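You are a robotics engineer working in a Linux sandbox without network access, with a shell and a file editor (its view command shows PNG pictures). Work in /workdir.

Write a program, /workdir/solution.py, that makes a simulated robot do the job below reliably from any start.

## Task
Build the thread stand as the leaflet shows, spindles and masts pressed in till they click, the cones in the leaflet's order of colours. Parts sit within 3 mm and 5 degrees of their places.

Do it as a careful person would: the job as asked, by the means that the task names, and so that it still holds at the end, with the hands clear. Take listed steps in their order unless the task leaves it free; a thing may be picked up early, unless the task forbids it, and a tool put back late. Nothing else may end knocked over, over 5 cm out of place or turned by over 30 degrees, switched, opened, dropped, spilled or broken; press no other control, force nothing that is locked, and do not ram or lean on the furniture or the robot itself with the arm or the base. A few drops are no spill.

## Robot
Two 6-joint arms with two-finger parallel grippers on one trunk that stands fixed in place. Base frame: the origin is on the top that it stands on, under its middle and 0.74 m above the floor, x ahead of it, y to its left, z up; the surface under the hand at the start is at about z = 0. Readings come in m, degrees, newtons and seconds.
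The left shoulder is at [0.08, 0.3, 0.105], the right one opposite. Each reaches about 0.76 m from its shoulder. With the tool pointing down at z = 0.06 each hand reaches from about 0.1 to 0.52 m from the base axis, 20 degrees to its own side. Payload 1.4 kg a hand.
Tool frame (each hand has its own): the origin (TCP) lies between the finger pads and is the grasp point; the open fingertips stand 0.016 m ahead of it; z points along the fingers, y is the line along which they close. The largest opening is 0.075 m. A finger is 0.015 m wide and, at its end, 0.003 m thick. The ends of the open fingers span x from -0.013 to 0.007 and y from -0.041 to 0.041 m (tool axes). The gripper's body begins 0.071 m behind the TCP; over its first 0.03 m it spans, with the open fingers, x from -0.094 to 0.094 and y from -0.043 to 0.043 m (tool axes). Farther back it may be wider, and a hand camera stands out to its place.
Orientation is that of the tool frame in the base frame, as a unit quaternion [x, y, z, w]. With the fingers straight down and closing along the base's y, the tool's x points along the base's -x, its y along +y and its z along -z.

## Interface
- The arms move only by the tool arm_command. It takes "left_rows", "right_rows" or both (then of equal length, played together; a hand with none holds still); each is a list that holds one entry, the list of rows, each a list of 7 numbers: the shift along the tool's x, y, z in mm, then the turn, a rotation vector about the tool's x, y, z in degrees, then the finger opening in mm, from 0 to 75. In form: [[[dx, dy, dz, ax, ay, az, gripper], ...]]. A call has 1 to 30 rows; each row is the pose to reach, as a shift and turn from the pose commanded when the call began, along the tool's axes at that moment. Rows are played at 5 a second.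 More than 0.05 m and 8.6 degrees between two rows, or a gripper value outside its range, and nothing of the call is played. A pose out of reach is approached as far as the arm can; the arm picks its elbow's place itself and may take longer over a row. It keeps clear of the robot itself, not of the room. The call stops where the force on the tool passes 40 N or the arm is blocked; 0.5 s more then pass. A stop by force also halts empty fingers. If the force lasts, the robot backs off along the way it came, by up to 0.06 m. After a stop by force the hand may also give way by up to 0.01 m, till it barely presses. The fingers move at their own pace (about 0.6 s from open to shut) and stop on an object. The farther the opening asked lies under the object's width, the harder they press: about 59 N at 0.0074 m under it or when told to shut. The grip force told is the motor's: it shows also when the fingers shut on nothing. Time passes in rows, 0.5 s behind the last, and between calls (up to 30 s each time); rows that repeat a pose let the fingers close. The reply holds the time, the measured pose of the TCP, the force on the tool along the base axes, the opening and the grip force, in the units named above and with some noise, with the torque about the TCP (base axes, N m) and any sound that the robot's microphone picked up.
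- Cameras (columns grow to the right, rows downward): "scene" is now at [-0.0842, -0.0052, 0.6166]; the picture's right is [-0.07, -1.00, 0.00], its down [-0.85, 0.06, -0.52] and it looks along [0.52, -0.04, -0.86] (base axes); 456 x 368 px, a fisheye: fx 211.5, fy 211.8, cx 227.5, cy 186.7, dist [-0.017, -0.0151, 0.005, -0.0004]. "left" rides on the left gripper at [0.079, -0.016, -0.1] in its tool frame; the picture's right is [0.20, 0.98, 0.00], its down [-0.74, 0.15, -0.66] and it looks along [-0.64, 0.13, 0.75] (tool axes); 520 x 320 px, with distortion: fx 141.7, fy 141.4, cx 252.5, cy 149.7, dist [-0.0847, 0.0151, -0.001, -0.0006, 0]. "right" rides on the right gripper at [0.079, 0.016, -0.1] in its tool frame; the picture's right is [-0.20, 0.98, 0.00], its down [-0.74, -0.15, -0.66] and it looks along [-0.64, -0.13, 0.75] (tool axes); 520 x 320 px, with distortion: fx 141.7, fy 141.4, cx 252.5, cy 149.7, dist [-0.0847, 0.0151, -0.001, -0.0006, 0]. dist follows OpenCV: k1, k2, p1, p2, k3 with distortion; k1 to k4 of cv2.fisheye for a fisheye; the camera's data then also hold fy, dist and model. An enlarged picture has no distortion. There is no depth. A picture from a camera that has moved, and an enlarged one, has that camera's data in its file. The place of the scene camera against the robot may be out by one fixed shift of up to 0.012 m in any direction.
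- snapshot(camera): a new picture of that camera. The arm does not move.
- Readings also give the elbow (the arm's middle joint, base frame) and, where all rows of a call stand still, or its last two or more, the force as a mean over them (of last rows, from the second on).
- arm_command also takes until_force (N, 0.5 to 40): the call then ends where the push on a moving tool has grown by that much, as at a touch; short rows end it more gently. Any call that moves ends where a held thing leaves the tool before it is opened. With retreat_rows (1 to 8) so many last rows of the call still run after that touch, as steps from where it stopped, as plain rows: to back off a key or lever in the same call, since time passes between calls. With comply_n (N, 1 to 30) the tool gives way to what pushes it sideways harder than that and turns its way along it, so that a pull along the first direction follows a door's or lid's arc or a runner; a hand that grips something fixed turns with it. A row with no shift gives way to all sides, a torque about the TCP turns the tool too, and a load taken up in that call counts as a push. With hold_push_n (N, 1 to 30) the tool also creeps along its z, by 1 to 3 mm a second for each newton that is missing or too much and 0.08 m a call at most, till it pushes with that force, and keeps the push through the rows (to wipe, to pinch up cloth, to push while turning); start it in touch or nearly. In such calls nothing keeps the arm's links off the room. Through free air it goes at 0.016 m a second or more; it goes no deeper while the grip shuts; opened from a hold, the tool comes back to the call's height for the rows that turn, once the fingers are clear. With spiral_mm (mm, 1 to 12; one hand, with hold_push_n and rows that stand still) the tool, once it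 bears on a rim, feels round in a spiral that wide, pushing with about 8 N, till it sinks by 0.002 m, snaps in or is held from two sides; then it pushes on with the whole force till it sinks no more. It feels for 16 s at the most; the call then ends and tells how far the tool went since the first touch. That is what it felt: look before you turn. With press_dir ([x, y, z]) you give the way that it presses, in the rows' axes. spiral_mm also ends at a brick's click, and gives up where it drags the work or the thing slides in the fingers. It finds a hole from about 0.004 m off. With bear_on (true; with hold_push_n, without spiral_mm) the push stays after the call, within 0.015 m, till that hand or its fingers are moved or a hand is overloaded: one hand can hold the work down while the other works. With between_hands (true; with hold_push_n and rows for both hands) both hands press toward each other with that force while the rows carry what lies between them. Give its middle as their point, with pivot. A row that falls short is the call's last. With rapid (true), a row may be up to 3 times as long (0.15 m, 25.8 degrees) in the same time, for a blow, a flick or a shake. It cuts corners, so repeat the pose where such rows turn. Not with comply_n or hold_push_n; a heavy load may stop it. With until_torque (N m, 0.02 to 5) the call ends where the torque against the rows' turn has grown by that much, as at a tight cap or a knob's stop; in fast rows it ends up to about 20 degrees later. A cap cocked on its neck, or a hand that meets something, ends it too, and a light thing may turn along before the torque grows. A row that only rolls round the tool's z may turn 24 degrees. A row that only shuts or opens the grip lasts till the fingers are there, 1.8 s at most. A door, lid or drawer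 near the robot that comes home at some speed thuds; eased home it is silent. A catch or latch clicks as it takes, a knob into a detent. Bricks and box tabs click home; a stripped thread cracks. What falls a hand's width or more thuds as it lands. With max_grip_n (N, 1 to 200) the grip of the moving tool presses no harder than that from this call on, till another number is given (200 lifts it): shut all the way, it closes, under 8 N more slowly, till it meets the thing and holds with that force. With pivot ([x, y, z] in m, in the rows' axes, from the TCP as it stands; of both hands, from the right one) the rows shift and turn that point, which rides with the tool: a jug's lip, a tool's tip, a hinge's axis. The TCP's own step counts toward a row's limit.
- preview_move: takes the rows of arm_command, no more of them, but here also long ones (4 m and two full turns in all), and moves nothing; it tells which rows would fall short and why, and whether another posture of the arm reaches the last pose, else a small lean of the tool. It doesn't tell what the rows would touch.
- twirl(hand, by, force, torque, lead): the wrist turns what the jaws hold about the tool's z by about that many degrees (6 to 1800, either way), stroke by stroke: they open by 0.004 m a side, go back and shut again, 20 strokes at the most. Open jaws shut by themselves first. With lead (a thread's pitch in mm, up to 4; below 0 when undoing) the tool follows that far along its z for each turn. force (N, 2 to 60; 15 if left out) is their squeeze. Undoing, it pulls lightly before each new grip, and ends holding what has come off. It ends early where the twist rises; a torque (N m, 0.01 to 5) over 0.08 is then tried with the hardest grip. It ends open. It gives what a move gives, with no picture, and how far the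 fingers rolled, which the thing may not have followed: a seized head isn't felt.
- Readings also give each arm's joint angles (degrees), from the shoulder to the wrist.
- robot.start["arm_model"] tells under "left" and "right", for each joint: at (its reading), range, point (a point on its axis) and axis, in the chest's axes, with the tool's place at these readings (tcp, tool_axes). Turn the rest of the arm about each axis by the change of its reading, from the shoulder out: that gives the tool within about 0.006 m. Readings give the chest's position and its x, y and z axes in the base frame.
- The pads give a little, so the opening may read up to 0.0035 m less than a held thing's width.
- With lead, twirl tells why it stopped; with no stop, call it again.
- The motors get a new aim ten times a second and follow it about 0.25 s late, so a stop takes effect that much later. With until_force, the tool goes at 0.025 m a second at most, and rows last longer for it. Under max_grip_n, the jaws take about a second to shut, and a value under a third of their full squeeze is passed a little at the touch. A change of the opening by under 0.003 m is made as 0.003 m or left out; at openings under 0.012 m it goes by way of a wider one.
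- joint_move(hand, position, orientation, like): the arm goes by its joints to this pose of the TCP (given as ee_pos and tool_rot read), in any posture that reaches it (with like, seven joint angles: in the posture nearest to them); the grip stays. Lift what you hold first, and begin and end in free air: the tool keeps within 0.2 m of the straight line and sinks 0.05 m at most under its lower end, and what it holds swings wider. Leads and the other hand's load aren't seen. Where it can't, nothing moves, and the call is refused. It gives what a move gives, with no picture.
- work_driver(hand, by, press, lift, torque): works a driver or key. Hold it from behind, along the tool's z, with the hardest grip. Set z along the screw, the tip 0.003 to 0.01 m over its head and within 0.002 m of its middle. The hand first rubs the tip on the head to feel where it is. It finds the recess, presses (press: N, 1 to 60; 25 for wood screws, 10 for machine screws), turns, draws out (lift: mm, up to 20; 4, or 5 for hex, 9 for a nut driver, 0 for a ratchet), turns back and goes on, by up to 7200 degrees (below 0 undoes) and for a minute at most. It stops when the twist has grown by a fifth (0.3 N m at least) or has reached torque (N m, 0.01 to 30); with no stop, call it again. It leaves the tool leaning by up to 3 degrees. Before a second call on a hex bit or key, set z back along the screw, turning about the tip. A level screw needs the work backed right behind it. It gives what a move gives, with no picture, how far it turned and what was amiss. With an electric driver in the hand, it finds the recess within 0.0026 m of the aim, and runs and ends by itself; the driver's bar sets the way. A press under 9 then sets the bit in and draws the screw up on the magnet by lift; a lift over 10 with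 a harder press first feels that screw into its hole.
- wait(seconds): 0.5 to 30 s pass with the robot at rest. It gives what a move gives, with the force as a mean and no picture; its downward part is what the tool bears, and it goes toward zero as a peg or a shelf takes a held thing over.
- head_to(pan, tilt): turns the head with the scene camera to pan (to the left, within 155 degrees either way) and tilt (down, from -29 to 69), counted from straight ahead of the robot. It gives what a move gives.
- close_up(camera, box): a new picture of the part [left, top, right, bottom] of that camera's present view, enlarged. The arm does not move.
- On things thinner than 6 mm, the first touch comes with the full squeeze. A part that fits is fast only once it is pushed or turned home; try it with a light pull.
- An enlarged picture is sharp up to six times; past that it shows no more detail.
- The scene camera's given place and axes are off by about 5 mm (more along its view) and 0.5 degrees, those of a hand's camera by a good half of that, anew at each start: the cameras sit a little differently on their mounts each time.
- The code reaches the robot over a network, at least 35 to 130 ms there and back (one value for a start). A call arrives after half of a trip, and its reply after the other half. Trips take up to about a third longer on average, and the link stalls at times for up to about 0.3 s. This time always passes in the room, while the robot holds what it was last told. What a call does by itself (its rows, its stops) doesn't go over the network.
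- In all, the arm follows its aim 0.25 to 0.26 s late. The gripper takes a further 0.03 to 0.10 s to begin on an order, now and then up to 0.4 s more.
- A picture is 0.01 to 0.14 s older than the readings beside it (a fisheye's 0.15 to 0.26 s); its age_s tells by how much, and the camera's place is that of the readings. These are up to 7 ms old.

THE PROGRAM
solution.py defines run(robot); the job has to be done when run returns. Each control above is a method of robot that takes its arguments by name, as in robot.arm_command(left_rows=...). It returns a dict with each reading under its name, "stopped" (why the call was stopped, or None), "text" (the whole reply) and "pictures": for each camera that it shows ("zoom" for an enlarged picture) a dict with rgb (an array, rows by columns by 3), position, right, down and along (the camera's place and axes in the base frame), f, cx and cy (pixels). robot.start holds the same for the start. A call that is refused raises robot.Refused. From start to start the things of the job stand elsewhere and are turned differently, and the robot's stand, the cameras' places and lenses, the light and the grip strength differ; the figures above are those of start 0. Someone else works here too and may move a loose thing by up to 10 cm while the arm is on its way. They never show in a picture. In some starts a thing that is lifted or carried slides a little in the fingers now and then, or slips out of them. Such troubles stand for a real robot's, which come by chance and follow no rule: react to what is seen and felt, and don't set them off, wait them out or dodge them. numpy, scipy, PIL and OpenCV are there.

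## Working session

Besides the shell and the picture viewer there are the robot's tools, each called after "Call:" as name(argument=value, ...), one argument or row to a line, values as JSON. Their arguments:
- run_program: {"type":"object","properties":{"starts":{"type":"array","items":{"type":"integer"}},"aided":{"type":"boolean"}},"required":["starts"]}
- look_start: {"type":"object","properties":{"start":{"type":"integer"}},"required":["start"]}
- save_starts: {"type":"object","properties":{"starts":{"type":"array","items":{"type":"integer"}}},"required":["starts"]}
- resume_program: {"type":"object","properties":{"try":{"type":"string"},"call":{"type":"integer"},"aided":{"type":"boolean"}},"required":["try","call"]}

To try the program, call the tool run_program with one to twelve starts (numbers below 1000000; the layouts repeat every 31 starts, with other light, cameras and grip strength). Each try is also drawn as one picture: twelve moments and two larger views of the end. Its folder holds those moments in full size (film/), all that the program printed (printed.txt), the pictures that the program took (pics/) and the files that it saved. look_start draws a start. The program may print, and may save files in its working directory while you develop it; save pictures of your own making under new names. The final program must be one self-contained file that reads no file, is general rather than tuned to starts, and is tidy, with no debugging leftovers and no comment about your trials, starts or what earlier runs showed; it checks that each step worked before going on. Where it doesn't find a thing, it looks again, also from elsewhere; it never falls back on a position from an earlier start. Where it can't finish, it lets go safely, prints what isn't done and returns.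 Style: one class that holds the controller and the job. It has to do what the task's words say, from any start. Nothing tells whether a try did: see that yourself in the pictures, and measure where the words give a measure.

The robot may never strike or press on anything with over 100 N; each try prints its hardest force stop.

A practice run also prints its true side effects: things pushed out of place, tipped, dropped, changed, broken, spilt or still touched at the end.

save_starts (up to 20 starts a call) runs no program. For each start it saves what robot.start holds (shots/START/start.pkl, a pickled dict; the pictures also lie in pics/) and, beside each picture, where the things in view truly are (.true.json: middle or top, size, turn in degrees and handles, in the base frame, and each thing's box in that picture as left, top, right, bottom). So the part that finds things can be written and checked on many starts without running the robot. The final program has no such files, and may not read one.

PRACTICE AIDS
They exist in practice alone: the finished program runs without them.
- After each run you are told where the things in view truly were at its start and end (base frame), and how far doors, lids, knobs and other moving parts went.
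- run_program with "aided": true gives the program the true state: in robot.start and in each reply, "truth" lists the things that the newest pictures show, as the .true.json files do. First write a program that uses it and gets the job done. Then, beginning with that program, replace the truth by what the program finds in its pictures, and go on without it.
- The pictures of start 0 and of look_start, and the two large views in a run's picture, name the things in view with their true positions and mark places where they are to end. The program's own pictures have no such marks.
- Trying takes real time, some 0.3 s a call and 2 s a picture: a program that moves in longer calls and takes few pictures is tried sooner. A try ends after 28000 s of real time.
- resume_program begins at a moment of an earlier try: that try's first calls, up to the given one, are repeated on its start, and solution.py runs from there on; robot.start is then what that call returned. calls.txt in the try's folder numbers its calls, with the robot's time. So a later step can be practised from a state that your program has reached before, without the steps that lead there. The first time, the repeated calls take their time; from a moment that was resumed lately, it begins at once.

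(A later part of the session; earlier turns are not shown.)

```bash
cd /workdir && ls && wc -l src/*.py debug.py && cat mk.sh && cat src/70_job.py
```

```text
__pycache__
debug.py
dev.py
exp.py
final.py
main.py
mk.sh
mont.py
pics
runs
shots
solution.py
src
start0
t.py
t10.py
t11.py
t12.py
t13.py
t14.py
t15.py
t16.py
t17.py
t18.py
t2.py
t3.py
t4.py
t5.py
t6.py
t7.py
t8.py
t9.py
v1.py
v2.py
view
  156 src/10_kin.py
   87 src/20_view.py
  171 src/30_base.py
  152 src/35_arm.py
  131 src/40_shapes.py
  153 src/50_fit.py
  143 src/55_find.py
  162 src/60_plan.py
  503 src/70_job.py
   97 debug.py
 1755 total
cd /workdir; cat src/*.py > final.py; if [ "$1" = final ]; then cp final.py solution.py; else cat final.py debug.py $1 > solution.py; fi; python3 -m py_compile solution.py; wc -l final.py


# ---------------------------------------------------------------- the job

class Hitch(Exception):
    """A step did not go as it should."""


class Slot:
    """A part's place on the stand: its pose in the base's frame, and how far above it the part engages."""

    def __init__(self, kind, number, hole, height, entry, colour=None):
        self.kind, self.number, self.entry, self.colour = kind, number, entry, colour or COLOUR_OF[kind]
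        self.T = pose(hole + height * UP)
        self.pressed = kind in ('spindle', 'mast')
        self.done = False

    def __str__(self):
        return 'the guide bar' if self.kind == 'bar' else f'{self.kind} {self.number + 1}'

    def part(self, base):
        return Thing(self.kind, base @ self.T, colour=self.colour)


SQUEEZE = {'spindle': 200, 'mast': 200, 'holder': 25, 'cone': 20, 'bar': 40}
PARKED = np.array([98.0, 12.0, 55.0, 80.0, 0.0, 0.0])


class Job:
    def __init__(self, robot):
        self.robot = robot
        self.arms = [ArmState(hand, robot.start) for hand in ('right', 'left')]
        self.scene = self.base = self.bench = self.rack = None
        self.fixtures, self.loose, self.slots = list(HEAD_POST), [], []
        self.clicked = False

    # ------------------------------------------------------------ moving

    def call(self, name, **arguments):
        reply = getattr(self.robot, name)(**arguments)
        for arm in self.arms:
            arm.update(reply)
        heard = [line for line in reply['text'].splitlines() if line.startswith('heard')]
        self.clicked |= any('snap' in line or 'click' in line for line in heard)
        return reply

    def play(self, arm, poses, **options):
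        """Commands these poses, in rows short enough."""
        path = []
        for before, T in zip([arm.command] + poses, poses):
            distance, angle = gap(before, T)
            count = int(max(distance / 0.045, angle / 8)) + 1
            path += [blend(before, T, (k + 1) / count) for k in range(count)]
        for first in range(0, len(path), 30):
            steps = [inverse(arm.command) @ T for T in path[first:first + 30]]
            rows = [np.r_[1000 * D[:3, 3], np.degrees(rotvec(D[:3, :3])), 1000 * arm.opening].tolist() for D in steps]
            try:
                reply = self.call('arm_command', **{arm.hand + '_rows': [rows]}, **options)
            except self.robot.Refused as refusal:
                raise Hitch(f'a move was refused: {refusal}')
            arm.command = path[first:first + 30][-1]
            if reply['stopped'] or 'out of reach' in reply['text']:
                arm.command, arm.in_step = arm.read.copy(), False
                raise Hitch(f"the {arm.hand} arm stopped: {reply['stopped'] or 'out of reach'}")

    def follow(self, arm, poses):
        """Takes the tool through these true poses; each joint's command leads by its friction."""
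        q, commands = arm.q, []
        lead = joints_for(arm.hand, arm.command, clamp=True) - q
        for T in poses:
            before, q = q, arm.joints_to(T)
            lead = np.clip(np.clip(lead, -FRICTION, FRICTION) + 4 * (q - before), -FRICTION, FRICTION)
            commands.append(arm_chain(arm.hand, q + lead)[0])
        self.play(arm, commands + commands[-1:])

    def glide(self, arm, T, step=0.012):
        """Goes straight to T."""
        start = arm.tool
        distance, angle = gap(start, T)
        count = int(max(distance / step, angle / 4)) + 1
        self.follow(arm, [blend(start, T, (k + 1) / count) for k in range(count)])

    def travel(self, arm, T):
        """Goes to T round whatever is in the way."""
        points = hand_points(arm.hand, round(1000 * max(arm.width, arm.opening)))
        if arm.held:
            points = np.vstack([points, apply(arm.held.T, arm.held.surface(0.008))])
        path = route(arm.hand, arm.tool, T, points, self.obstacles())
        self.follow(arm, [arm_chain(arm.hand, q)[0] for q in path[1:]])

    def settle(self, arm, T, points, tolerance):
        """Brings these points of the tool where pose T has them, moving as few joints as will do."""
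        boost, last = np.zeros(6), np.zeros(6)
        weights = np.r_[np.tile([2 / tolerance, 2 / tolerance, 1000], len(points)), 170, 170, 125]
        for _ in range(8):
            now = arm.tool
            misses, twist = apply(T, points) - apply(now, points), difference(T, now)[3:]
            if (np.linalg.norm(misses[:, :2], axis=1).max() < tolerance and abs(misses[:, 2]).max() < 0.002
                    and np.linalg.norm(twist) < np.radians(1)):
                return
            _, origins, axes = arm_chain(arm.hand, arm.q)
            J = np.vstack([joint_twists(origins, axes, p)[:3] for p in apply(now, points)] + [axes.T])
            J, wanted, options = np.radians(J) * weights[:, None], np.r_[misses.ravel(), twist] * weights, []
            for use in np.array(list(product((True, False), repeat=6))[:-1]):
                step = np.zeros(6)
                step[use] = np.linalg.lstsq(J[:, use], wanted, rcond=None)[0]
                options.append((((J @ step - wanted) ** 2).sum() + 0.01 * (J[:, use] ** 2).sum(), step))
            step = min(options, key=lambda option: option[0])[1]
            way, before = np.sign(step), arm.q
            boost = np.where(way == last, boost, 0)
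            idle = np.clip(joints_for(arm.hand, arm.command, clamp=True) - before, -0.7 * FRICTION, 0.7 * FRICTION)
            q = before + np.where(way != 0, step + way * (FRICTION + boost), idle)
            self.play(arm, [arm_chain(arm.hand, np.clip(q, JOINT_LOW, JOINT_HIGH))[0]])
            boost, last = boost + 0.12 * ((arm.q - before) * way < 0.5 * abs(step)), way

    def set_fingers(self, arm, opening, **options):
        arm.opening = opening
        self.play(arm, [arm.command], **options)

    def regain_step(self, arm):
        """After a stop the commanded pose is not exactly known; a joint move on the spot sets it anew."""
        T = shifted(arm.read, 0.002 * UP)
        try:
            self.call('joint_move', hand=arm.hand, position=T[:3, 3].tolist(),
                      orientation=Rot.from_matrix(T[:3, :3]).as_quat().tolist())
            arm.command, arm.in_step = T, True
        except self.robot.Refused:
            pass

    def park(self, arm):
        T = arm_chain(arm.hand, PARKED * [SIDE[arm.hand], 1, 1, 1, 1, 1])[0]
        if gap(arm.tool, T)[0] > 0.04:
            self.travel(arm, T)
        if not arm.in_step:
            self.regain_step(arm)

    # ------------------------------------------------------------ seeing

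    def built(self):
        return [slot.part(self.base) for slot in self.slots if slot.done]

    def things(self, but=None):
        stand = [Thing('base', self.base)] + self.built() if self.base is not None else []
        return [t for t in stand + self.loose + ([self.rack] if self.rack else []) if t is not but]

    def obstacles(self, but=None):
        return self.fixtures + self.things(but)

    def floor(self, point):
        """The height of what a thing at this place rests on."""
        supports = [Thing('mat', self.bench, [MAT]), Thing('base', self.base)]
        return max([0.0] + [t.outline[:, 2].max() for t in supports if t.distance(np.r_[point[:2], MAT_Z]) < 0.001])

    def zoom(self, arm, points, margin=0.0):
        """An enlarged picture of these points, by this arm's camera or, for None, by the scene camera."""
        wide = View(arm.lens, arm.camera_at(arm.q)[0]) if arm else self.scene
        points = np.array([p + d for p in points for d in margin * np.vstack([np.eye(3), -np.eye(3)])])
        points = points[(points - wide.eye) @ wide.T[:3, 2] > 0.4 * np.linalg.norm(points - wide.eye, axis=1)]
        if len(points) == 0:
            return None
        uv = np.clip(wide.project(points), 0, [wide.w, wide.h])
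        box = np.r_[np.floor(uv.min(0)), np.ceil(uv.max(0))].astype(int)
        if min(box[2:] - box[:2]) < 8:
            return None
        picture = self.robot.close_up(camera=arm.hand if arm else 'scene', box=box.tolist())['pictures']['zoom']
        view = View(picture, wide.T, arm.white if arm else self.scene.white)
        view.cover = list(HEAD_POST)
        for other in self.arms:
            solids, links = hand_solids(other.hand, other.width), arm_links(other.hand, other.q + np.degrees(other.x[:6]))
            view.cover += [Thing('robot', other.tool, solids[:7] if other is arm else solids)]
            view.cover += links[:2] if other is arm else links
        return view

    def track_base(self):
        """Finds where the base lies now, with the scene camera. Tells whether it was seen."""
        view = self.zoom(None, apply(self.base, BASE_CORNERS), 0.015)
        sighting = sight_base(view, self.base, 0.006) or sight_base(view, self.base, 0.02)
        if sighting is None or sighting.marks < 3:
            return False

        def frame(x):
            return nudged(self.base, np.array([x[0], x[1], 0, 0, 0, x[2]]))
        x = least_squares(lambda x: sighting.misses(self.scene.T, frame(x)), np.zeros(3), x_scale=0.01, loss='soft_l1',
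                          f_scale=0.4).x
        if np.median(abs(sighting.misses(self.scene.T, frame(x)))) > 0.5:
            return False
        self.base = frame(x)
        return True

    def register(self, arm):
        """Lets the hand's camera see the base, to learn where the hand truly is."""
        view = self.zoom(arm, apply(self.base, BASE_CORNERS), 0.012)
        if view is None:
            return False
        sighting = sight_base(view, self.base, min(0.05, 2.5 * arm.doubt(self.base[:3, 3]) + 0.004))
        if sighting is None or not arm.learn(arm.joints_of(view.data), sighting.view.T, sighting.information(self.base)):
            return False
        if arm.white is None:
            arm.white = white_of(sighting.view, self.base)
        return True

    def views_of(self, arm, thing, margin):
        views = [self.zoom(camera, thing.outline[::5], margin) for camera in ([arm, None] if arm else [None])]
        return [view for view in views if view]

    def look_at(self, part, arm=None):
        """The loose part as it lies now, or None if it is not there."""
        views, others = self.views_of(arm, part, 0.02), self.things(part)
        guesses = [part]
        if part.kind == 'bar' and arm:
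            guesses += [part.at(part.T @ pose(part.middle, turn([0, 1, 0], roll)) @ pose(-part.middle))
                        for roll in (90, 180, 270)]
        found = [fit(guess, views, resting_spread(guess, 0.005), others) for guess in guesses]
        best = max(found, key=lambda f: f.match * (0.3 + np.mean([eyelet_share(v, f) for v in views]) if len(found) > 1 else 1))
        return best if best.match > 0.33 else None

    def search(self, overview, arm, kind, colour, count):
        """Looks closely at each patch of the colour in the overview, till `count` such parts are known."""
        part, found = Thing(kind, np.eye(4), colour=colour), []
        count -= sum(t.kind == kind and t.colour == part.colour for t in self.things())
        printed = [t for t in self.fixtures if t.kind == 'leaflet']
        alike = [t for t in self.things() if t.colour == part.colour or t.kind == 'base' and kind != 'holder']
        area = Thing('area', self.bench, [OWN_AREA])
        for point in patches(overview, part.colour, 0.008, area, printed + alike)[:count + 4] if count > 0 else ():
            if any(t.distance(point) < 0.012 for t in found):
                continue
            view = self.zoom(arm, [point], 1.3 * part.radius + 0.01)
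            thing = view and identify(part, view, point, self.things() + found, self.floor)
            if thing and area.distance(thing.centre * [1, 1, 0]) < 0.005 and min(
                    t.distance(thing.centre) for t in self.things() + found + printed) > 0.004:
                found.append(thing)
            if sum(t.match > 0.5 for t in found) >= count:
                break
        return sorted(found, key=lambda t: -t.match)[:max(count, 0)]

    def overview(self, arm=None):
        return self.zoom(arm, apply(self.bench, OWN_AREA.surface(0.1)))

    def survey(self, arm=None):
        """Checks that the loose parts are where they were, and looks for those that are missing."""
        overview = self.overview(arm)
        if overview is None:
            return
        for part in [t for t in self.loose if t.colour != 'steel' and arm is None]:
            now = fit(part, [overview], resting_spread(part, 0.002), self.things(part), 1)
            if now.seen > 0.3 and (now.match < 0.3 or gap(now.T, part.T)[0] > 0.006):
                self.replace(part, self.look_at(part))
        for kind, colour, count in [('bar', None, 1), ('holder', None, 5)] + [('cone', c, 1) for c in THREADS]:
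            self.loose += self.search(overview, arm, kind, colour, count)

    def replace(self, part, now):
        self.loose = [t for t in self.loose if t is not part] + ([now] if now else [])

    def gauge(self, arm):
        """Measures how the part lies in the fingers."""
        for widen in (1, 3):
            tool = arm.tool
            part = arm.held.at(tool @ arm.held.T)
            spread = motions(np.array([0.002 * widen, 0.0007, 0.002 * widen]), [0.7, 2.5 * widen, 0.7], tool[:3, :3],
                             tool[:3, 3], part.centre)
            found = fit(part, self.views_of(arm, part, 0.008 * widen), spread)
            if found.match > 0.4:
                arm.held = found.at(inverse(tool) @ found.T)
                return True
        return False

    # ------------------------------------------------------------ getting ready

    def calibrate_mount(self, arm):
        """Finds how the camera sits on the hand, by the fingertips against the wall."""
        for yaw in (10, -10, 25):
            yaw *= SIDE[arm.hand]
            self.travel(arm, pose(arm_foot(arm.hand) + turn(UP, yaw) @ [0.3, 0, 0.32], tool_axes(yaw, 78)))
            view = self.zoom(arm, apply(arm.tool, fingertips(arm.width)), 0.014)
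            mount = mount_from_fingertips(View(view.data, arm.given_mount), arm.width)
            if mount is not None:
                arm.mount = mount
                return

    def find_base(self):
        for pan, tilt in ((-5, 55), (15, 55), (-25, 50)):
            self.call('head_to', pan=pan, tilt=tilt)
            self.scene = View(self.robot.snapshot(camera='scene')['pictures']['scene'])
            for guess in base_guesses(self.scene):
                sighting = sight_base(self.zoom(None, apply(guess, BASE_CORNERS), 0.03), guess, 0.04)
                if sighting and sighting.marks >= 9:
                    self.base = level_frame(self.scene.T @ inverse(sighting.view.T) @ guess)
                    self.scene = self.scene.moved(self.base @ inverse(guess) @ sighting.view.T)
                    sighting = sight_base(self.zoom(None, apply(self.base, BASE_CORNERS), 0.015), self.base, 0.006)
                    self.scene = View(self.scene.data, sighting.view.T, white_of(sighting.view, self.base))
                    return
        raise Hitch('the base is not to be seen')

    def read_leaflet(self):
        leaflet = next(t for t in self.fixtures if t.kind == 'leaflet')
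        for points in (apply(leaflet.T, LEAFLET_CONES.reshape(-1, 3)), leaflet.outline):
            order = colour_order(self.zoom(None, points, 0.02), leaflet.T)
            if order:
                return order
        raise Hitch('the colours on the leaflet could not be read')

    def find_rods(self):
        racks = self.search(self.overview(), None, 'rack', None, 1)
        if not racks:
            raise Hitch('the rack is not to be seen')
        self.rack = racks[0]
        rods = [Thing(kind, self.rack.T @ pose(socket)) for kind, socket in RACK_SOCKETS]
        self.loose += rods
        for rod in rods:
            self.replace(rod, self.look_at(rod))

    def calibrate_arm(self, arm):
        """Shows the base to the hand's camera from several sides."""
        side = SIDE[arm.hand]
        for place, yaw, tilt in (([0.0, 0.05, 0.24], 0, 35), ([0.0, -0.03, 0.19], 25, 40), ([0.05, 0.1, 0.19], -20, 25),
                                 ([0.0, 0.0, 0.16], 0, 25)):
            point = apply(self.base, np.array(place) * [1, side, 1])
            T = pose(point, tool_axes(heading(point - arm_foot(arm.hand)) + yaw * side, tilt))
            self.travel(arm, arm_chain(arm.hand, raised(arm.hand, T, 0))[0])
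            self.register(arm)
        self.park(arm)
        if arm.white is None:
            raise Hitch(f'the {arm.hand} camera does not see the base')

    def prepare(self):
        for arm in self.arms:
            self.follow(arm, [arm_chain(arm.hand, raised(arm.hand, arm.tool, h))[0] for h in np.arange(0.02, 0.2, 0.025)])
            self.calibrate_mount(arm)
            self.park(arm)
        self.find_base()
        self.bench = self.base
        self.fixtures += [Thing('ground', np.eye(4), [Block((-0.3, 1), (-1, 1), (-0.2, 0))]),
                          Thing('ground', self.bench, [MAT]), Thing('rest', self.bench, BAR_REST),
                          Thing('leaflet', self.bench @ LEAFLET_PLACE, [LEAFLET])]
        self.fixtures += [Thing('leaflet', self.bench @ T, [block]) for T, block in NEIGHBOURS]
        colours = self.read_leaflet()
        self.slots = ([Slot('spindle', k, hole, -0.019, 0.019) for k, hole in enumerate(SPINDLE_HOLES)]
                      + [Slot('holder', k, hole, 0.0, 0.082) for k, hole in enumerate(SPINDLE_HOLES)]
                      + [Slot('cone', k, hole, 0.004, 0.078, colours[k]) for k, hole in enumerate(SPINDLE_HOLES)]
                      + [Slot('mast', k, hole, -0.018, 0.018) for k, hole in enumerate(MAST_HOLES)]
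                      + [Slot('bar', 0, np.zeros(3), 0.132, 0.018)])
        self.find_rods()
        self.survey()
        for arm in self.arms:
            self.calibrate_arm(arm)

    # ------------------------------------------------------------ handling

    def lift_for(self, part):
        return 0.04 * (part.T[:3, 2] if part.colour == 'steel' and part.lean < 45 else UP)

    def way_to(self, arm, slot, grip, but=None, bound=NEVER):
        """The way to bring a part in this grip to its place on the stand."""
        if not grip.camera_below and slot.kind != 'bar':
            return None
        return best_way(arm, slot.part(self.base), grip, (slot.entry + 0.018) * UP, self.obstacles(but), bound,
                        self.scene.eye, slot.pressed)

    def plan(self, part, onward, arms):
        """The cheapest (cost, arm, grip, way to take, way to put) for a part; `onward` finds the last."""
        best, bound = None, NEVER
        for grip, arm in product(grips(part.kind), arms):
            take = grip.cost < bound and best_way(arm, part, grip, self.lift_for(part), self.obstacles(part), bound - grip.cost)
            put = take and onward(arm, grip, bound - grip.cost - take.cost)
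            if put:
                bound = grip.cost + take.cost + put.cost
                best = (bound, arm, grip, take, put)
        return best

    def take(self, part, onward, plan):
        """Grips the part and lifts it. Gives the grip."""
        _, arm, grip, way, _ = plan
        for _ in range(4):
            arm.opening = way.opening
            self.travel(arm, shifted(way.T, way.free))
            self.register(arm)
            now = self.look_at(part, arm)
            self.replace(part, now)
            if now is None:
                raise Hitch(f'a {part.kind} is not where it was')
            before, part = part, now
            if gap(before.T, part.T)[0] < 0.005 and gap(before.T, part.T)[1] < 6:
                break
            plan = self.plan(part, onward, [arm])
            if plan is None:
                raise Hitch(f'a {part.kind} has moved out of reach')
            _, arm, grip, way, _ = plan
        else:
            raise Hitch(f'a {part.kind} does not keep still')
        T = part.T @ inverse(before.T) @ way.T
        self.glide(arm, shifted(T, 0.75 * way.free))
        self.glide(arm, T)
        self.settle(arm, T, np.zeros((1, 3)), 0.0015)
        self.set_fingers(arm, 0.0, max_grip_n=SQUEEZE[part.kind])
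        self.replace(part, None)
        held, across = inverse(arm.tool) @ part.T, (inverse(part.T) @ T)[:3, 1]
        R = swing(held[:3, :3] @ across, [0, 1, 0]) @ held[:3, :3]
        point = (inverse(part.T) @ T)[:3, 3]
        arm.held = part.at(pose(apply(held, point) * [1, 0, 1] - R @ point, R))
        arm.held_width = arm.width
        if not 0.5 * grip.width < arm.width < grip.width + 0.005:
            raise Hitch(f'the fingers did not close on the {part.kind}')
        self.glide(arm, shifted(arm.tool, way.carry))
        return arm, grip

    def tool_for(self, arm, goal, near):
        """The tool's pose that puts the held part at `goal`, turned about its axis to lie nearest to `near`."""
        spin = heading((inverse(goal) @ near @ arm.held.T)[:3, 0])
        if arm.held.kind == 'bar':
            spin = 180 * round(spin / 180)
        return goal @ pose([0, 0, 0], turn(UP, spin)) @ inverse(arm.held.T)

    def guiding_points(self, arm):
        return apply(arm.held.T, MAST_HOLES if arm.held.kind == 'bar' else np.zeros((1, 3)))

    def height_over(self, arm, slot):
        return float((apply(arm.tool, self.guiding_points(arm)) - (self.base @ slot.T)[:3, 3])[:, 2].max())

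    def aim(self, arm, slot, way, height):
        """Holds the part exactly over its place at this height, by sight."""
        tolerance = 0.0015 if slot.kind == 'cone' else 0.0006
        for attempt in range(5):
            self.register(arm)
            if not self.gauge(arm):
                raise Hitch(f'{slot} is not to be seen in the fingers')
            T = shifted(self.tool_for(arm, self.base @ slot.T, way.T), height * UP)
            points = self.guiding_points(arm)
            misses = apply(T, points) - apply(arm.tool, points)
            if attempt and np.linalg.norm(misses[:, :2], axis=1).max() < 1.6 * tolerance and abs(misses[:, 2]).max() < 0.003:
                return
            if abs(misses).max() > 0.004:
                self.glide(arm, T)
            if attempt:
                self.settle(arm, T, points, tolerance)

    def press(self, arm, slot, way):
        """Pushes a rod straight down, harder and harder, till it clicks."""
        seat = self.tool_for(arm, self.base @ slot.T, way.T)
        for force in range(6, 36, 3):
            height = self.height_over(arm, slot)
            if self.clicked or height < -0.008:
                break
            q = pushing(arm.hand, arm.joints_to(shifted(seat, height * UP)), arm.held.T[:3, 3], force)
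            self.play(arm, [arm_chain(arm.hand, np.clip(q, JOINT_LOW + 0.5, JOINT_HIGH - 0.5))[0]] * 2)
        self.play(arm, [blend(arm.command, arm.read, t) for t in (0.4, 0.7, 0.9)])

    def let_go(self, arm, way):
        arm.held = None
        self.set_fingers(arm, way.opening)
        self.glide(arm, shifted(arm.tool, way.free))

    def put(self, arm, slot, grip):
        """Brings the held part to its place on the stand."""
        way = self.way_to(arm, slot, Grip(inverse(arm.held.T), grip.width))
        if way is None:
            raise Hitch(f'the place of {slot} cannot be reached in this grip')
        self.travel(arm, shifted(way.T, way.carry))
        for _ in range(4):
            self.track_base()
            self.aim(arm, slot, way, slot.entry + 0.004)
            self.clicked = False
            seat = self.tool_for(arm, self.base @ slot.T, way.T)
            self.glide(arm, shifted(seat, (slot.entry - 0.009) * UP), 0.004)
            if self.height_over(arm, slot) < slot.entry - 0.0045:
                break
            self.glide(arm, shifted(seat, (slot.entry + 0.012) * UP))
        else:
            raise Hitch(f'{slot} does not go in')
        if slot.pressed:
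            self.press(arm, slot, way)
        else:
            self.glide(arm, shifted(seat, 0.001 * UP), 0.007)
        self.let_go(arm, way)
        slot.done = self.clicked or not slot.pressed

    def fill(self, slot):
        self.track_base()
        self.survey()
        parts = [t for t in self.loose if t.kind == slot.kind and t.colour == slot.colour]
        plans = []
        for part in sorted(parts, key=lambda t: np.linalg.norm(t.centre[:2])):
            def onward(arm, grip, bound, part=part):
                return self.way_to(arm, slot, grip, part, bound)
            plan = self.plan(part, onward, self.arms)
            if plan:
                plans.append((plan, part, onward))
                if plan[0] < 4:
                    break
        if not plans:
            raise Hitch(f'no way to take {slot}')
        plan, part, onward = min(plans, key=lambda p: p[0][0])
        arm, grip = self.take(part, onward, plan)
        self.put(arm, slot, grip)
        self.park(arm)

    def run(self):
        self.prepare()
        for slot in self.slots:
            self.fill(slot)


def run(robot):
    Job(robot).run()
```

```bash
cd /workdir && cat debug.py && cat src/10_kin.py src/35_arm.py
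```

```text
# ======== practice only
import os,time,pickle,traceback
np.set_printoptions(precision=1,suppress=True,linewidth=220)
LOG=open('log.txt','w'); os.makedirs('dbg',exist_ok=True); NC=[0]; NP=[0]; JOB=[None]; CTX=['']
def log(*a): print('%4d'%NC[0],*a,file=LOG,flush=True)
class Rob:
    def __init__(s,r): s.r=r; s.start=r.start; s.Refused=r.Refused; s.truth=None
    def __getattr__(s,n):
        f=getattr(s.r,n)
        def g(**k):
            NC[0]+=1; r=f(**k)
            if 'truth' in r: s.truth=r['truth']
            if n not in('close_up','snapshot'):
                ex=[l for l in r['text'].split('\n') if l and not l.startswith(('left_','right_','chest','head ','clock','right joints','left joints','stops so far'))]
                if ex or r['stopped']: log('   TEXT',ex,r['stopped'])
            return r
        return g
def _draw(view,thing,im,col):
    for s in thing.solids:
        p=apply(inverse(view.T)@thing.T,s.corners)
        if p[:,2].min()<0.01: continue
        uv=view.project(apply(thing.T,s.corners))
        cv2.polylines(im,[np.round(cv2.convexHull(uv.astype(np.float32))*16).astype(np.int32)],True,col,1,cv2.LINE_AA,4)
_fit=fit
def fit(thing,views,spread,others=(),levels=3):
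    f=_fit(thing,views,spread,others,levels)
    if levels==3 and views:
        ims=[]
        for v in views:
            im=v.rgb.copy(); _draw(v,f,im,(255,0,255)); c=np.zeros((456,im.shape[1],3),np.uint8); c[:im.shape[0]]=im; ims.append(c)
        NP[0]+=1; name='dbg/%04d_%03d_%s'%(NC[0],NP[0],thing.kind)
        cv2.imwrite(name+'.jpg',np.hstack(ims)[...,::-1])
        pickle.dump((thing.kind,thing.colour,thing.T,f.T,spread,[(o.kind,o.colour,o.T) for o in others],[({k:x for k,x in v.data.items() if k!='rgb'},cv2.imencode('.png',v.rgb)[1] if KEEP else None,v.T,v.white,[(c.T,[s.corners for s in c.solids]) for c in v.cover] if KEEP else None) for v in views]),open(name+'.pkl','wb')) if KEEP else None
        d=difference(f.T,thing.T); log('   fit',thing.kind,thing.colour,'d',d[:3]*1000,np.degrees(d[3:]),'match %.2f seen %.2f'%(f.match,f.seen),'nv',len(views),'c',f.centre*1000,'lean %.1f'%f.lean,terr(f))
    return f
KEEP=False
NAMES={'spindle':'spindle','mast':'mast','holder':'cone holder','cone':'machine cone','bar':'guide bar'}
def terr(f):
    T=JOB[0].robot.truth
    if not T or not hasattr(JOB[0],'to_true'): return ''
    c=apply(JOB[0].to_true,f.centre); L=[(np.linalg.norm(np.array(t['centre'])-c),t) for t in T if t['name']==NAMES.get(f.kind)]
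    if not L: return ''
    e,t=min(L,key=lambda x:x[0]); return 'TRUE err %s tilt %s'%((c-t['centre'])*1000,t['tilt']) if e<0.04 else 'TRUE none'
def wrapm(name,pre=None,post=None):
    f=getattr(Job,name)
    def g(s,*a,**k):
        if pre: pre(s,*a,**k)
        t=time.process_time()
        try: r=f(s,*a,**k)
        except Hitch as e:
            if not getattr(e,'told',0): log('HITCH in',name,e); e.told=1
            raise
        if post: post(s,r,time.process_time()-t,*a,**k)
        return r
    setattr(Job,name,g)
def hd(T): return 'p%s hd %.0f tilt %.0f'%(T[:3,3]*1000,heading(T[:3,2]),angle_between(T[:3,2],-UP))
def pbase(s,r,t):
    T=s.robot.truth or s.robot.start.get('truth')
    if T:
        b=[t for t in T if t['name']=='stand base'][0]; tb=pose([*b['centre'][:2],0.03],turn(UP,b['yaw']+90))@pose([0.0095,0,0]); s.to_true=tb@inverse(s.base)
    log('base',s.base[:3,3]*1000,heading(s.base[:3,0]))
wrapm('find_base',post=pbase)
wrapm('fill',pre=lambda s,slot:log('=== FILL',slot,slot.colour))
wrapm('calibrate_mount',post=lambda s,r,t,a:log('mount',a.hand,(a.mount-a.given_mount)[:3,3]*1000))
wrapm('read_leaflet',post=lambda s,r,t:log('colours',r))
wrapm('search',post=lambda s,r,t,o,a,k,c,n:[log('found',f.kind,f.colour,f.centre*1000,'lean %.0f match %.2f seen %.2f'%(f.lean,f.match,f.seen),terr(f)) for f in r])
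wrapm('plan',post=lambda s,r,t,p,*a:log('plan',p.kind,p.centre*1000,'%.1fs'%t,*(['NONE'] if r is None else ['cost %.1f'%r[0],r[1].hand,'grip',r[2].T[:3,3]*1000,'| take %.1f'%r[3].cost,hd(r[3].T),'open %.0f'%(r[3].opening*1000),'| put %.1f'%r[4].cost,hd(r[4].T)])))
B0={}
wrapm('track_base',pre=lambda s:B0.update(b=s.base),post=lambda s,r,t:log('  track',r,difference(s.base,B0['b'])[[0,1,5]]*1000) if not r or abs(difference(s.base,B0['b'])).max()>0.0004 else None)
wrapm('register',pre=lambda s,a:B0.update(t=a.tool),post=lambda s,r,t,a:log('  reg',r,(a.tool-B0['t'])[:3,3]*1000,'%.0f'%getattr(a,'surprise',0)))
wrapm('settle',pre=lambda s,*a:B0.update(n=NC[0]),post=lambda s,r,t,a,T,P,tol:log('  settle',NC[0]-B0['n'],((apply(T,P)-apply(a.tool,P))*1000).ravel()))
def pglide(s,r,t,a,T,*x):
    P=s.guiding_points(a) if a.held else np.zeros((1,3)); log('  glide',T[:3,3]*1000,'err',((apply(a.tool,P)-apply(T,P))*1000).ravel(),'F',a.force,'w %.1f'%(a.width*1000))
wrapm('glide',post=pglide)
wrapm('travel',post=lambda s,r,t,a,T:log('  travel',a.hand,hd(T),'err',(a.tool-T)[:3,3]*1000,'%.1fs'%t))
wrapm('set_fingers',post=lambda s,r,t,a,o,**k:log('  fingers %.1f'%(a.width*1000)))
_push=pushing
def ppress(s,r,t,a,*x,**k):
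    if CTX[0]: sl=CTX[0]; log('   press',(apply(a.tool,s.guiding_points(a))[0]-(s.base@sl.T)[:3,3])*1000,'F',a.force,'w %.1f'%(a.width*1000))
wrapm('play',post=ppress)
wrapm('press',pre=lambda s,a,sl,*x:CTX.__setitem__(0,sl),post=lambda *a:CTX.__setitem__(0,''))
def report(job):
    r=job.robot.snapshot(camera='scene')
    if 'truth' in r:
        b=[t for t in r['truth'] if t['name']=='stand base']
        if b:
            b=b[0]; tb=pose([*b['centre'][:2],0.03],turn(UP,b['yaw']+90))@pose([0.0095,0,0])
            for t in r['truth']:
                p=apply(inverse(tb),t['centre'])
                if abs(p[0])<0.02 and abs(p[1])<0.17: log('END',t['name'],p*1000,t['tilt'])
def run(robot):
    job=JOB[0]=Job(Rob(robot))
    try: job.run()
    except Exception: log(traceback.format_exc()); print(traceback.format_exc()[-400:])
    report(job); log('done',[str(s) for s in job.slots if not s.done])
from functools import lru_cache
from itertools import permutations, product

import numpy as np
import cv2
from scipy.spatial.transform import Rotation as Rot
from scipy.optimize import least_squares
from scipy import ndimage

UP = np.array([0.0, 0.0, 1.0])
SIDE = {'left': 1.0, 'right': -1.0}


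def unit(v):
    v = np.asarray(v, float)
    return v / (np.linalg.norm(v) + 1e-12)


def cross(a, b):
    return np.array([a[1] * b[2] - a[2] * b[1], a[2] * b[0] - a[0] * b[2], a[0] * b[1] - a[1] * b[0]])


def from_rotvec(v):
    return cv2.Rodrigues(np.array(v, float))[0]


def rotvec(R):
    return cv2.Rodrigues(np.ascontiguousarray(R))[0].ravel()


def turn(axis, degrees):
    return from_rotvec(unit(axis) * np.radians(degrees))


def angle_between(a, b):
    return np.degrees(np.arccos(np.clip(unit(a) @ unit(b), -1, 1)))


def swing(a, b):
    """The smallest rotation that takes direction a to direction b."""
    return turn(cross(a, b), angle_between(a, b))


def heading(v):
    return np.degrees(np.arctan2(v[1], v[0]))


def wrap(degrees, period=360.0):
    return (degrees + period / 2) % period - period / 2


def pose(p, R=None):
    T = np.eye(4)
    T[:3, 3] = p
    if R is not None:
        T[:3, :3] = R
    return T


def inverse(T):
    return pose(-T[:3, :3].T @ T[:3, 3], T[:3, :3].T)


def apply(T, p):
    return np.asarray(p, float) @ T[:3, :3].T + T[:3, 3]


def shifted(T, d):
    return pose(T[:3, 3] + d, T[:3, :3])


def nudged(T, x):
    """The pose shifted by x[:3] and turned about its own origin by the rotation vector x[3:]."""
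    return pose(T[:3, 3] + x[:3], from_rotvec(x[3:]) @ T[:3, :3])


def difference(A, B):
    """What `nudged` needs to take pose B to pose A."""
    return np.r_[A[:3, 3] - B[:3, 3], rotvec(A[:3, :3] @ B[:3, :3].T)]


def blend(A, B, t):
    R = A[:3, :3] @ from_rotvec(t * rotvec(A[:3, :3].T @ B[:3, :3]))
    return pose((1 - t) * A[:3, 3] + t * B[:3, 3], R)


def gap(A, B):
    """Distance (m) and angle (degrees) between two poses."""
    return (np.linalg.norm(A[:3, 3] - B[:3, 3]),
            np.degrees(np.linalg.norm(rotvec(A[:3, :3].T @ B[:3, :3]))))


def tool_axes(yaw, tilt):
    """Fingers lean `tilt` degrees from straight down toward the heading `yaw`; they close level."""
    return turn(UP, yaw) @ turn([0, 1, 0], -tilt) @ np.diag([-1.0, 1.0, -1.0])


# ---------------------------------------------------------------- arm geometry

UPPER_ARM, FOREARM, FOREARM_BEND = 0.264, float(np.hypot(0.245, 0.06)), float(np.arctan2(0.06, 0.245))
WRIST_LINK, WRIST_TO_TCP = 0.074, np.array([0.044, 0.0, 0.1663])
JOINT_LOW = np.array([-148.0, -88.0, 2.0, -88.0, -88.0, -118.0])
JOINT_HIGH = np.array([148.0, 118.0, 175.0, 88.0, 88.0, 118.0])


def arm_foot(hand):
    return np.array([0.06, 0.3 * SIDE[hand], 0.105])


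def joints_for(hand, T, clamp=False):
    """Joint angles (degrees: base, shoulder, elbow, pitch, yaw, roll) for a tool pose, or None."""
    R = T[:3, :3]
    w = T[:3, 3] - R @ WRIST_TO_TCP - arm_foot(hand)
    base = np.arctan2(w[1], w[0])
    c, s = np.cos(base), np.sin(base)
    L = np.array([[c, s, 0], [-s, c, 0], [0, 0, 1]]) @ R
    yaw = np.arcsin(np.clip(L[1, 2], -1, 1))
    pitch = np.arctan2(L[0, 2], L[2, 2]) % (2 * np.pi)
    x0 = np.array([np.cos(pitch), 0, -np.sin(pitch)])
    roll = np.arctan2(-L[:, 1] @ x0, L[:, 0] @ x0)
    r = np.hypot(w[0], w[1]) - 0.02 - WRIST_LINK * np.sin(pitch)
    z = w[2] - WRIST_LINK * np.cos(pitch)
    k = (r * r + z * z - UPPER_ARM ** 2 - FOREARM ** 2) / (2 * UPPER_ARM * FOREARM)
    if abs(k) >= 1 and not clamp:
        return None
    bend = np.arccos(np.clip(k, -1, 1))
    shoulder = np.arctan2(r, z) - np.arctan2(FOREARM * np.sin(bend), UPPER_ARM + FOREARM * np.cos(bend))
    elbow = bend + FOREARM_BEND
    return np.degrees([base, shoulder, elbow, pitch - shoulder - elbow, yaw, roll])


def arm_chain(hand, q):
    """Tool pose, and a point on and the direction of each joint's axis."""
    R = turn(UP, q[0])
    points, axes = [arm_foot(hand)], [UP]
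    p = points[0] + R @ [0.02, 0, 0]
    for angle, link in ((q[1], [0, 0, UPPER_ARM]), (q[2], [-0.06, 0, 0.245]), (q[3], [0, 0, WRIST_LINK])):
        points.append(p)
        axes.append(R[:, 1])
        R = R @ turn([0, 1, 0], angle)
        p = p + R @ link
    points += [p, p]
    axes.append(-R[:, 0])
    R = R @ turn([-1, 0, 0], q[4])
    axes.append(R[:, 2])
    R = R @ turn(UP, q[5])
    return pose(p + R @ WRIST_TO_TCP, R), np.array(points), np.array(axes)


def reach_margin(hand, T):
    """Degrees that the nearest joint has left at this pose; below 0 when out of reach."""
    q = joints_for(hand, T)
    if q is None:
        return -90.0
    stretch = (q[2] - np.degrees(FOREARM_BEND) - 12.0) / 2
    return float(min((q - JOINT_LOW).min(), (JOINT_HIGH - q).min(), stretch))


# ---------------------------------------------------------------- what is known of an arm

def joint_twists(points, axes, at):
    """Columns: motion of the point `at` and turn of the tool for one radian of each joint."""
    return np.vstack([np.cross(axes, at - points).T, axes.T])


class ArmState:
    """Command, reading and calibration of one arm.

    The readings come from the motors. A Kalman filter learns from sightings of the base how the hand
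    truly lies: joint offsets, sag under gravity, play, and a local rest that fades as the arm moves on.
    """
    DEGREE = np.pi / 180
    SPREAD = np.r_[np.array([0.7, 0.7, 1.2, 2.5, 1.5, 1.5]) * DEGREE,
                   np.array([0.05, 0.3, 0.2, 0.5, 0.8, 0.1]) * DEGREE,
                   np.full(6, 0.04 * DEGREE), np.full(6, 0.012),
                   np.full(3, 0.003), np.full(3, 0.4 * DEGREE), np.full(3, 0.008), np.full(3, 0.6 * DEGREE),
                   np.full(3, 0.002), np.full(3, 0.25 * DEGREE),
                   np.full(3, 0.0007), np.full(3, 0.15 * DEGREE)]
    LOCAL = np.s_[-6:]
    PLAY = np.array([0.12, 0.05, 0.02, 0.02, 0.07, 0.05]) * DEGREE
    MIDDLE = np.array([0.0, 20.0, 80.0, 45.0, 0.0, 0.0])

    def __init__(self, hand, start):
        self.hand = hand
        self.sense = np.zeros(6)
        self.q = None
        self.x = np.zeros(len(self.SPREAD))
        self.x[12:18] = -self.PLAY
        self.P = np.diag(self.SPREAD ** 2)
        self.update(start)
        self.command = self.read.copy()
        self.lens = start['pictures'][hand]
        self.given_mount = inverse(self.read) @ camera_pose(self.lens)
        self.mount = self.given_mount.copy()
        self.opening, self.held, self.white, self.in_step = 0.075, None, None, True

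    def update(self, reply):
        hand = self.hand
        self.read = pose(reply[hand + '_ee_pos'], Rot.from_quat(reply[hand + '_tool_rot']).as_matrix())
        self.width = reply[hand + '_gripper_width']
        self.force = np.array(reply.get(hand + '_mean force', reply[hand + '_force']), float)
        q = joints_for(hand, self.read, clamp=True)
        if self.q is not None:
            step = q - self.q
            self.sense = np.clip(self.sense + np.sign(step) * np.maximum(abs(step) - 0.06, 0) / 0.15, -1, 1)
            keep = np.exp(-np.linalg.norm(step) / 25.0)
            self.x[self.LOCAL] *= keep
            self.P[self.LOCAL] *= keep
            self.P[:, self.LOCAL] *= keep
            self.P[self.LOCAL, self.LOCAL] += np.diag(self.SPREAD[self.LOCAL] ** 2 * (1 - keep ** 2))
        self.q = q

    def camera_at(self, q):
        """True pose of the hand's camera at these joint readings, and its change with each state."""
        T, points, axes = arm_chain(self.hand, q)
        masses = np.array([[0, 0, 0], (points[1] + points[2]) / 2, (points[2] + points[3]) / 2,
                           (points[3] + points[4]) / 2, points[4], apply(T, [-0.04, 0, -0.09])])
        weights = np.array([0, 13.7, 9.8, 4.4, 3.9, 5.9])
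        load = np.array([-cross(weights[j:] @ (masses[j:] - points[j]), UP) @ axes[j] for j in range(6)])
        causes = np.hstack([np.diag(v) for v in (np.ones(6), load - [0, 6, 5, 0.5, 0, 0], self.sense,
                                                 np.radians(q - self.MIDDLE))])
        T, points, axes = arm_chain(self.hand, q + np.degrees(causes @ self.x[:24]))
        camera = T @ self.given_mount
        eye, R, still = camera[:3, 3], T[:3, :3], np.zeros((3, 3))
        links = np.diff(points[1:5], axis=0)
        links /= np.linalg.norm(links, axis=1, keepdims=True)
        rest = np.hstack([np.vstack([R, still]), np.vstack([still, R]), np.vstack([np.eye(3), still]),
                          joint_twists(points[[0, 0, 0]], np.eye(3), eye), np.vstack([links.T, still]),
                          joint_twists(points[1:4], links, eye), np.eye(6)])
        return nudged(camera, rest @ self.x[24:]), np.hstack([joint_twists(points, axes, eye) @ causes, rest])

    def tool_at(self, q):
        return self.camera_at(q)[0] @ inverse(self.mount)

    @property
    def tool(self):
        """Where the tool truly is."""
        return self.tool_at(self.q)

    def reading_for(self, T):
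        """The pose that the readings show when the tool truly is at T."""
        guess = T
        for _ in range(3):
            q = joints_for(self.hand, guess, clamp=True)
            guess = T @ inverse(self.tool_at(q)) @ arm_chain(self.hand, q)[0]
        return guess

    def joints_to(self, T):
        """The joint readings at which the tool truly is at T, or the nearest within reach."""
        return np.clip(joints_for(self.hand, self.reading_for(T), clamp=True), JOINT_LOW + 1, JOINT_HIGH - 1)

    def joints_of(self, picture):
        return joints_for(self.hand, camera_pose(picture) @ inverse(self.given_mount), clamp=True)

    def doubt(self, point):
        """About how far (m) the camera's idea of a point may be out."""
        camera, H = self.camera_at(self.q)
        d = point - camera[:3, 3]
        G = np.hstack([np.eye(3), np.cross(np.eye(3), d).T]) @ H
        return float(np.sqrt(np.trace(G @ self.P @ G.T)))

    def learn(self, q, seen, information):
        """Takes in a camera pose seen at the joint readings q, unless it is past belief."""
        noise = np.linalg.inv(information + np.diag([1e2] * 3 + [1e1] * 3)) + np.diag([1e-4] * 3 + [3e-4] * 3) ** 2
        before = self.x.copy()
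        for _ in range(3):
            camera, H = self.camera_at(q)
            trust = np.linalg.inv(H @ self.P @ H.T + noise)
            gain, miss = self.P @ H.T @ trust, difference(seen, camera) + H @ (self.x - before)
            self.x = before + gain @ miss
        self.surprise = miss @ trust @ miss
        if self.surprise > 80:
            self.x = before
            return False
        self.P = self.P - gain @ H @ self.P
        self.P = (self.P + self.P.T) / 2
        return True


FINGERTIP = np.array([0.005, 0.0012, 0.015])


def fingertips(width):
    return FINGERTIP * [[1, -1, 1], [1, 1, 1]] + [[0, -width / 2, 0], [0, width / 2, 0]]


def mount_from_fingertips(view, width):
    """The camera's pose in the tool frame, from the two dark fingertips before a light ground."""
    grey = cv2.GaussianBlur(view.rgb.astype(np.float32).mean(-1), (0, 0), 1.0)
    tips, seen = fingertips(width), []
    for tip in tips:
        pixel = view.pixel_size(tip)
        at, behind = view.project(np.array([tip, tip - [0, 0, 0.012]]))
        if not view.shows(np.array([tip]))[0]:
            return None
        rows, cols = np.indices(grey.shape)
        near = np.hypot(cols - at[0], rows - at[1]) < 0.014 / pixel
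        finger, ground = np.percentile(grey[near], [2, 70])
        if finger > 0.65 * ground:
            return None
        labels, _ = ndimage.label(near & (grey < 0.65 * finger + 0.35 * ground))
        points = np.argwhere(labels == np.bincount(labels[labels > 0]).argmax())[:, ::-1]
        ahead = points @ unit(at - behind)
        seen.append(points[ahead > ahead.max() - 0.0006 / pixel].mean(0))
    fit = least_squares(lambda d: (view.project(tips - d) - seen).ravel(), np.zeros(3), x_scale=0.001)
    if np.linalg.norm(fit.x) > 0.012 or abs(fit.fun).max() * pixel > 0.001:
        return None
    return shifted(view.T, fit.x)
```

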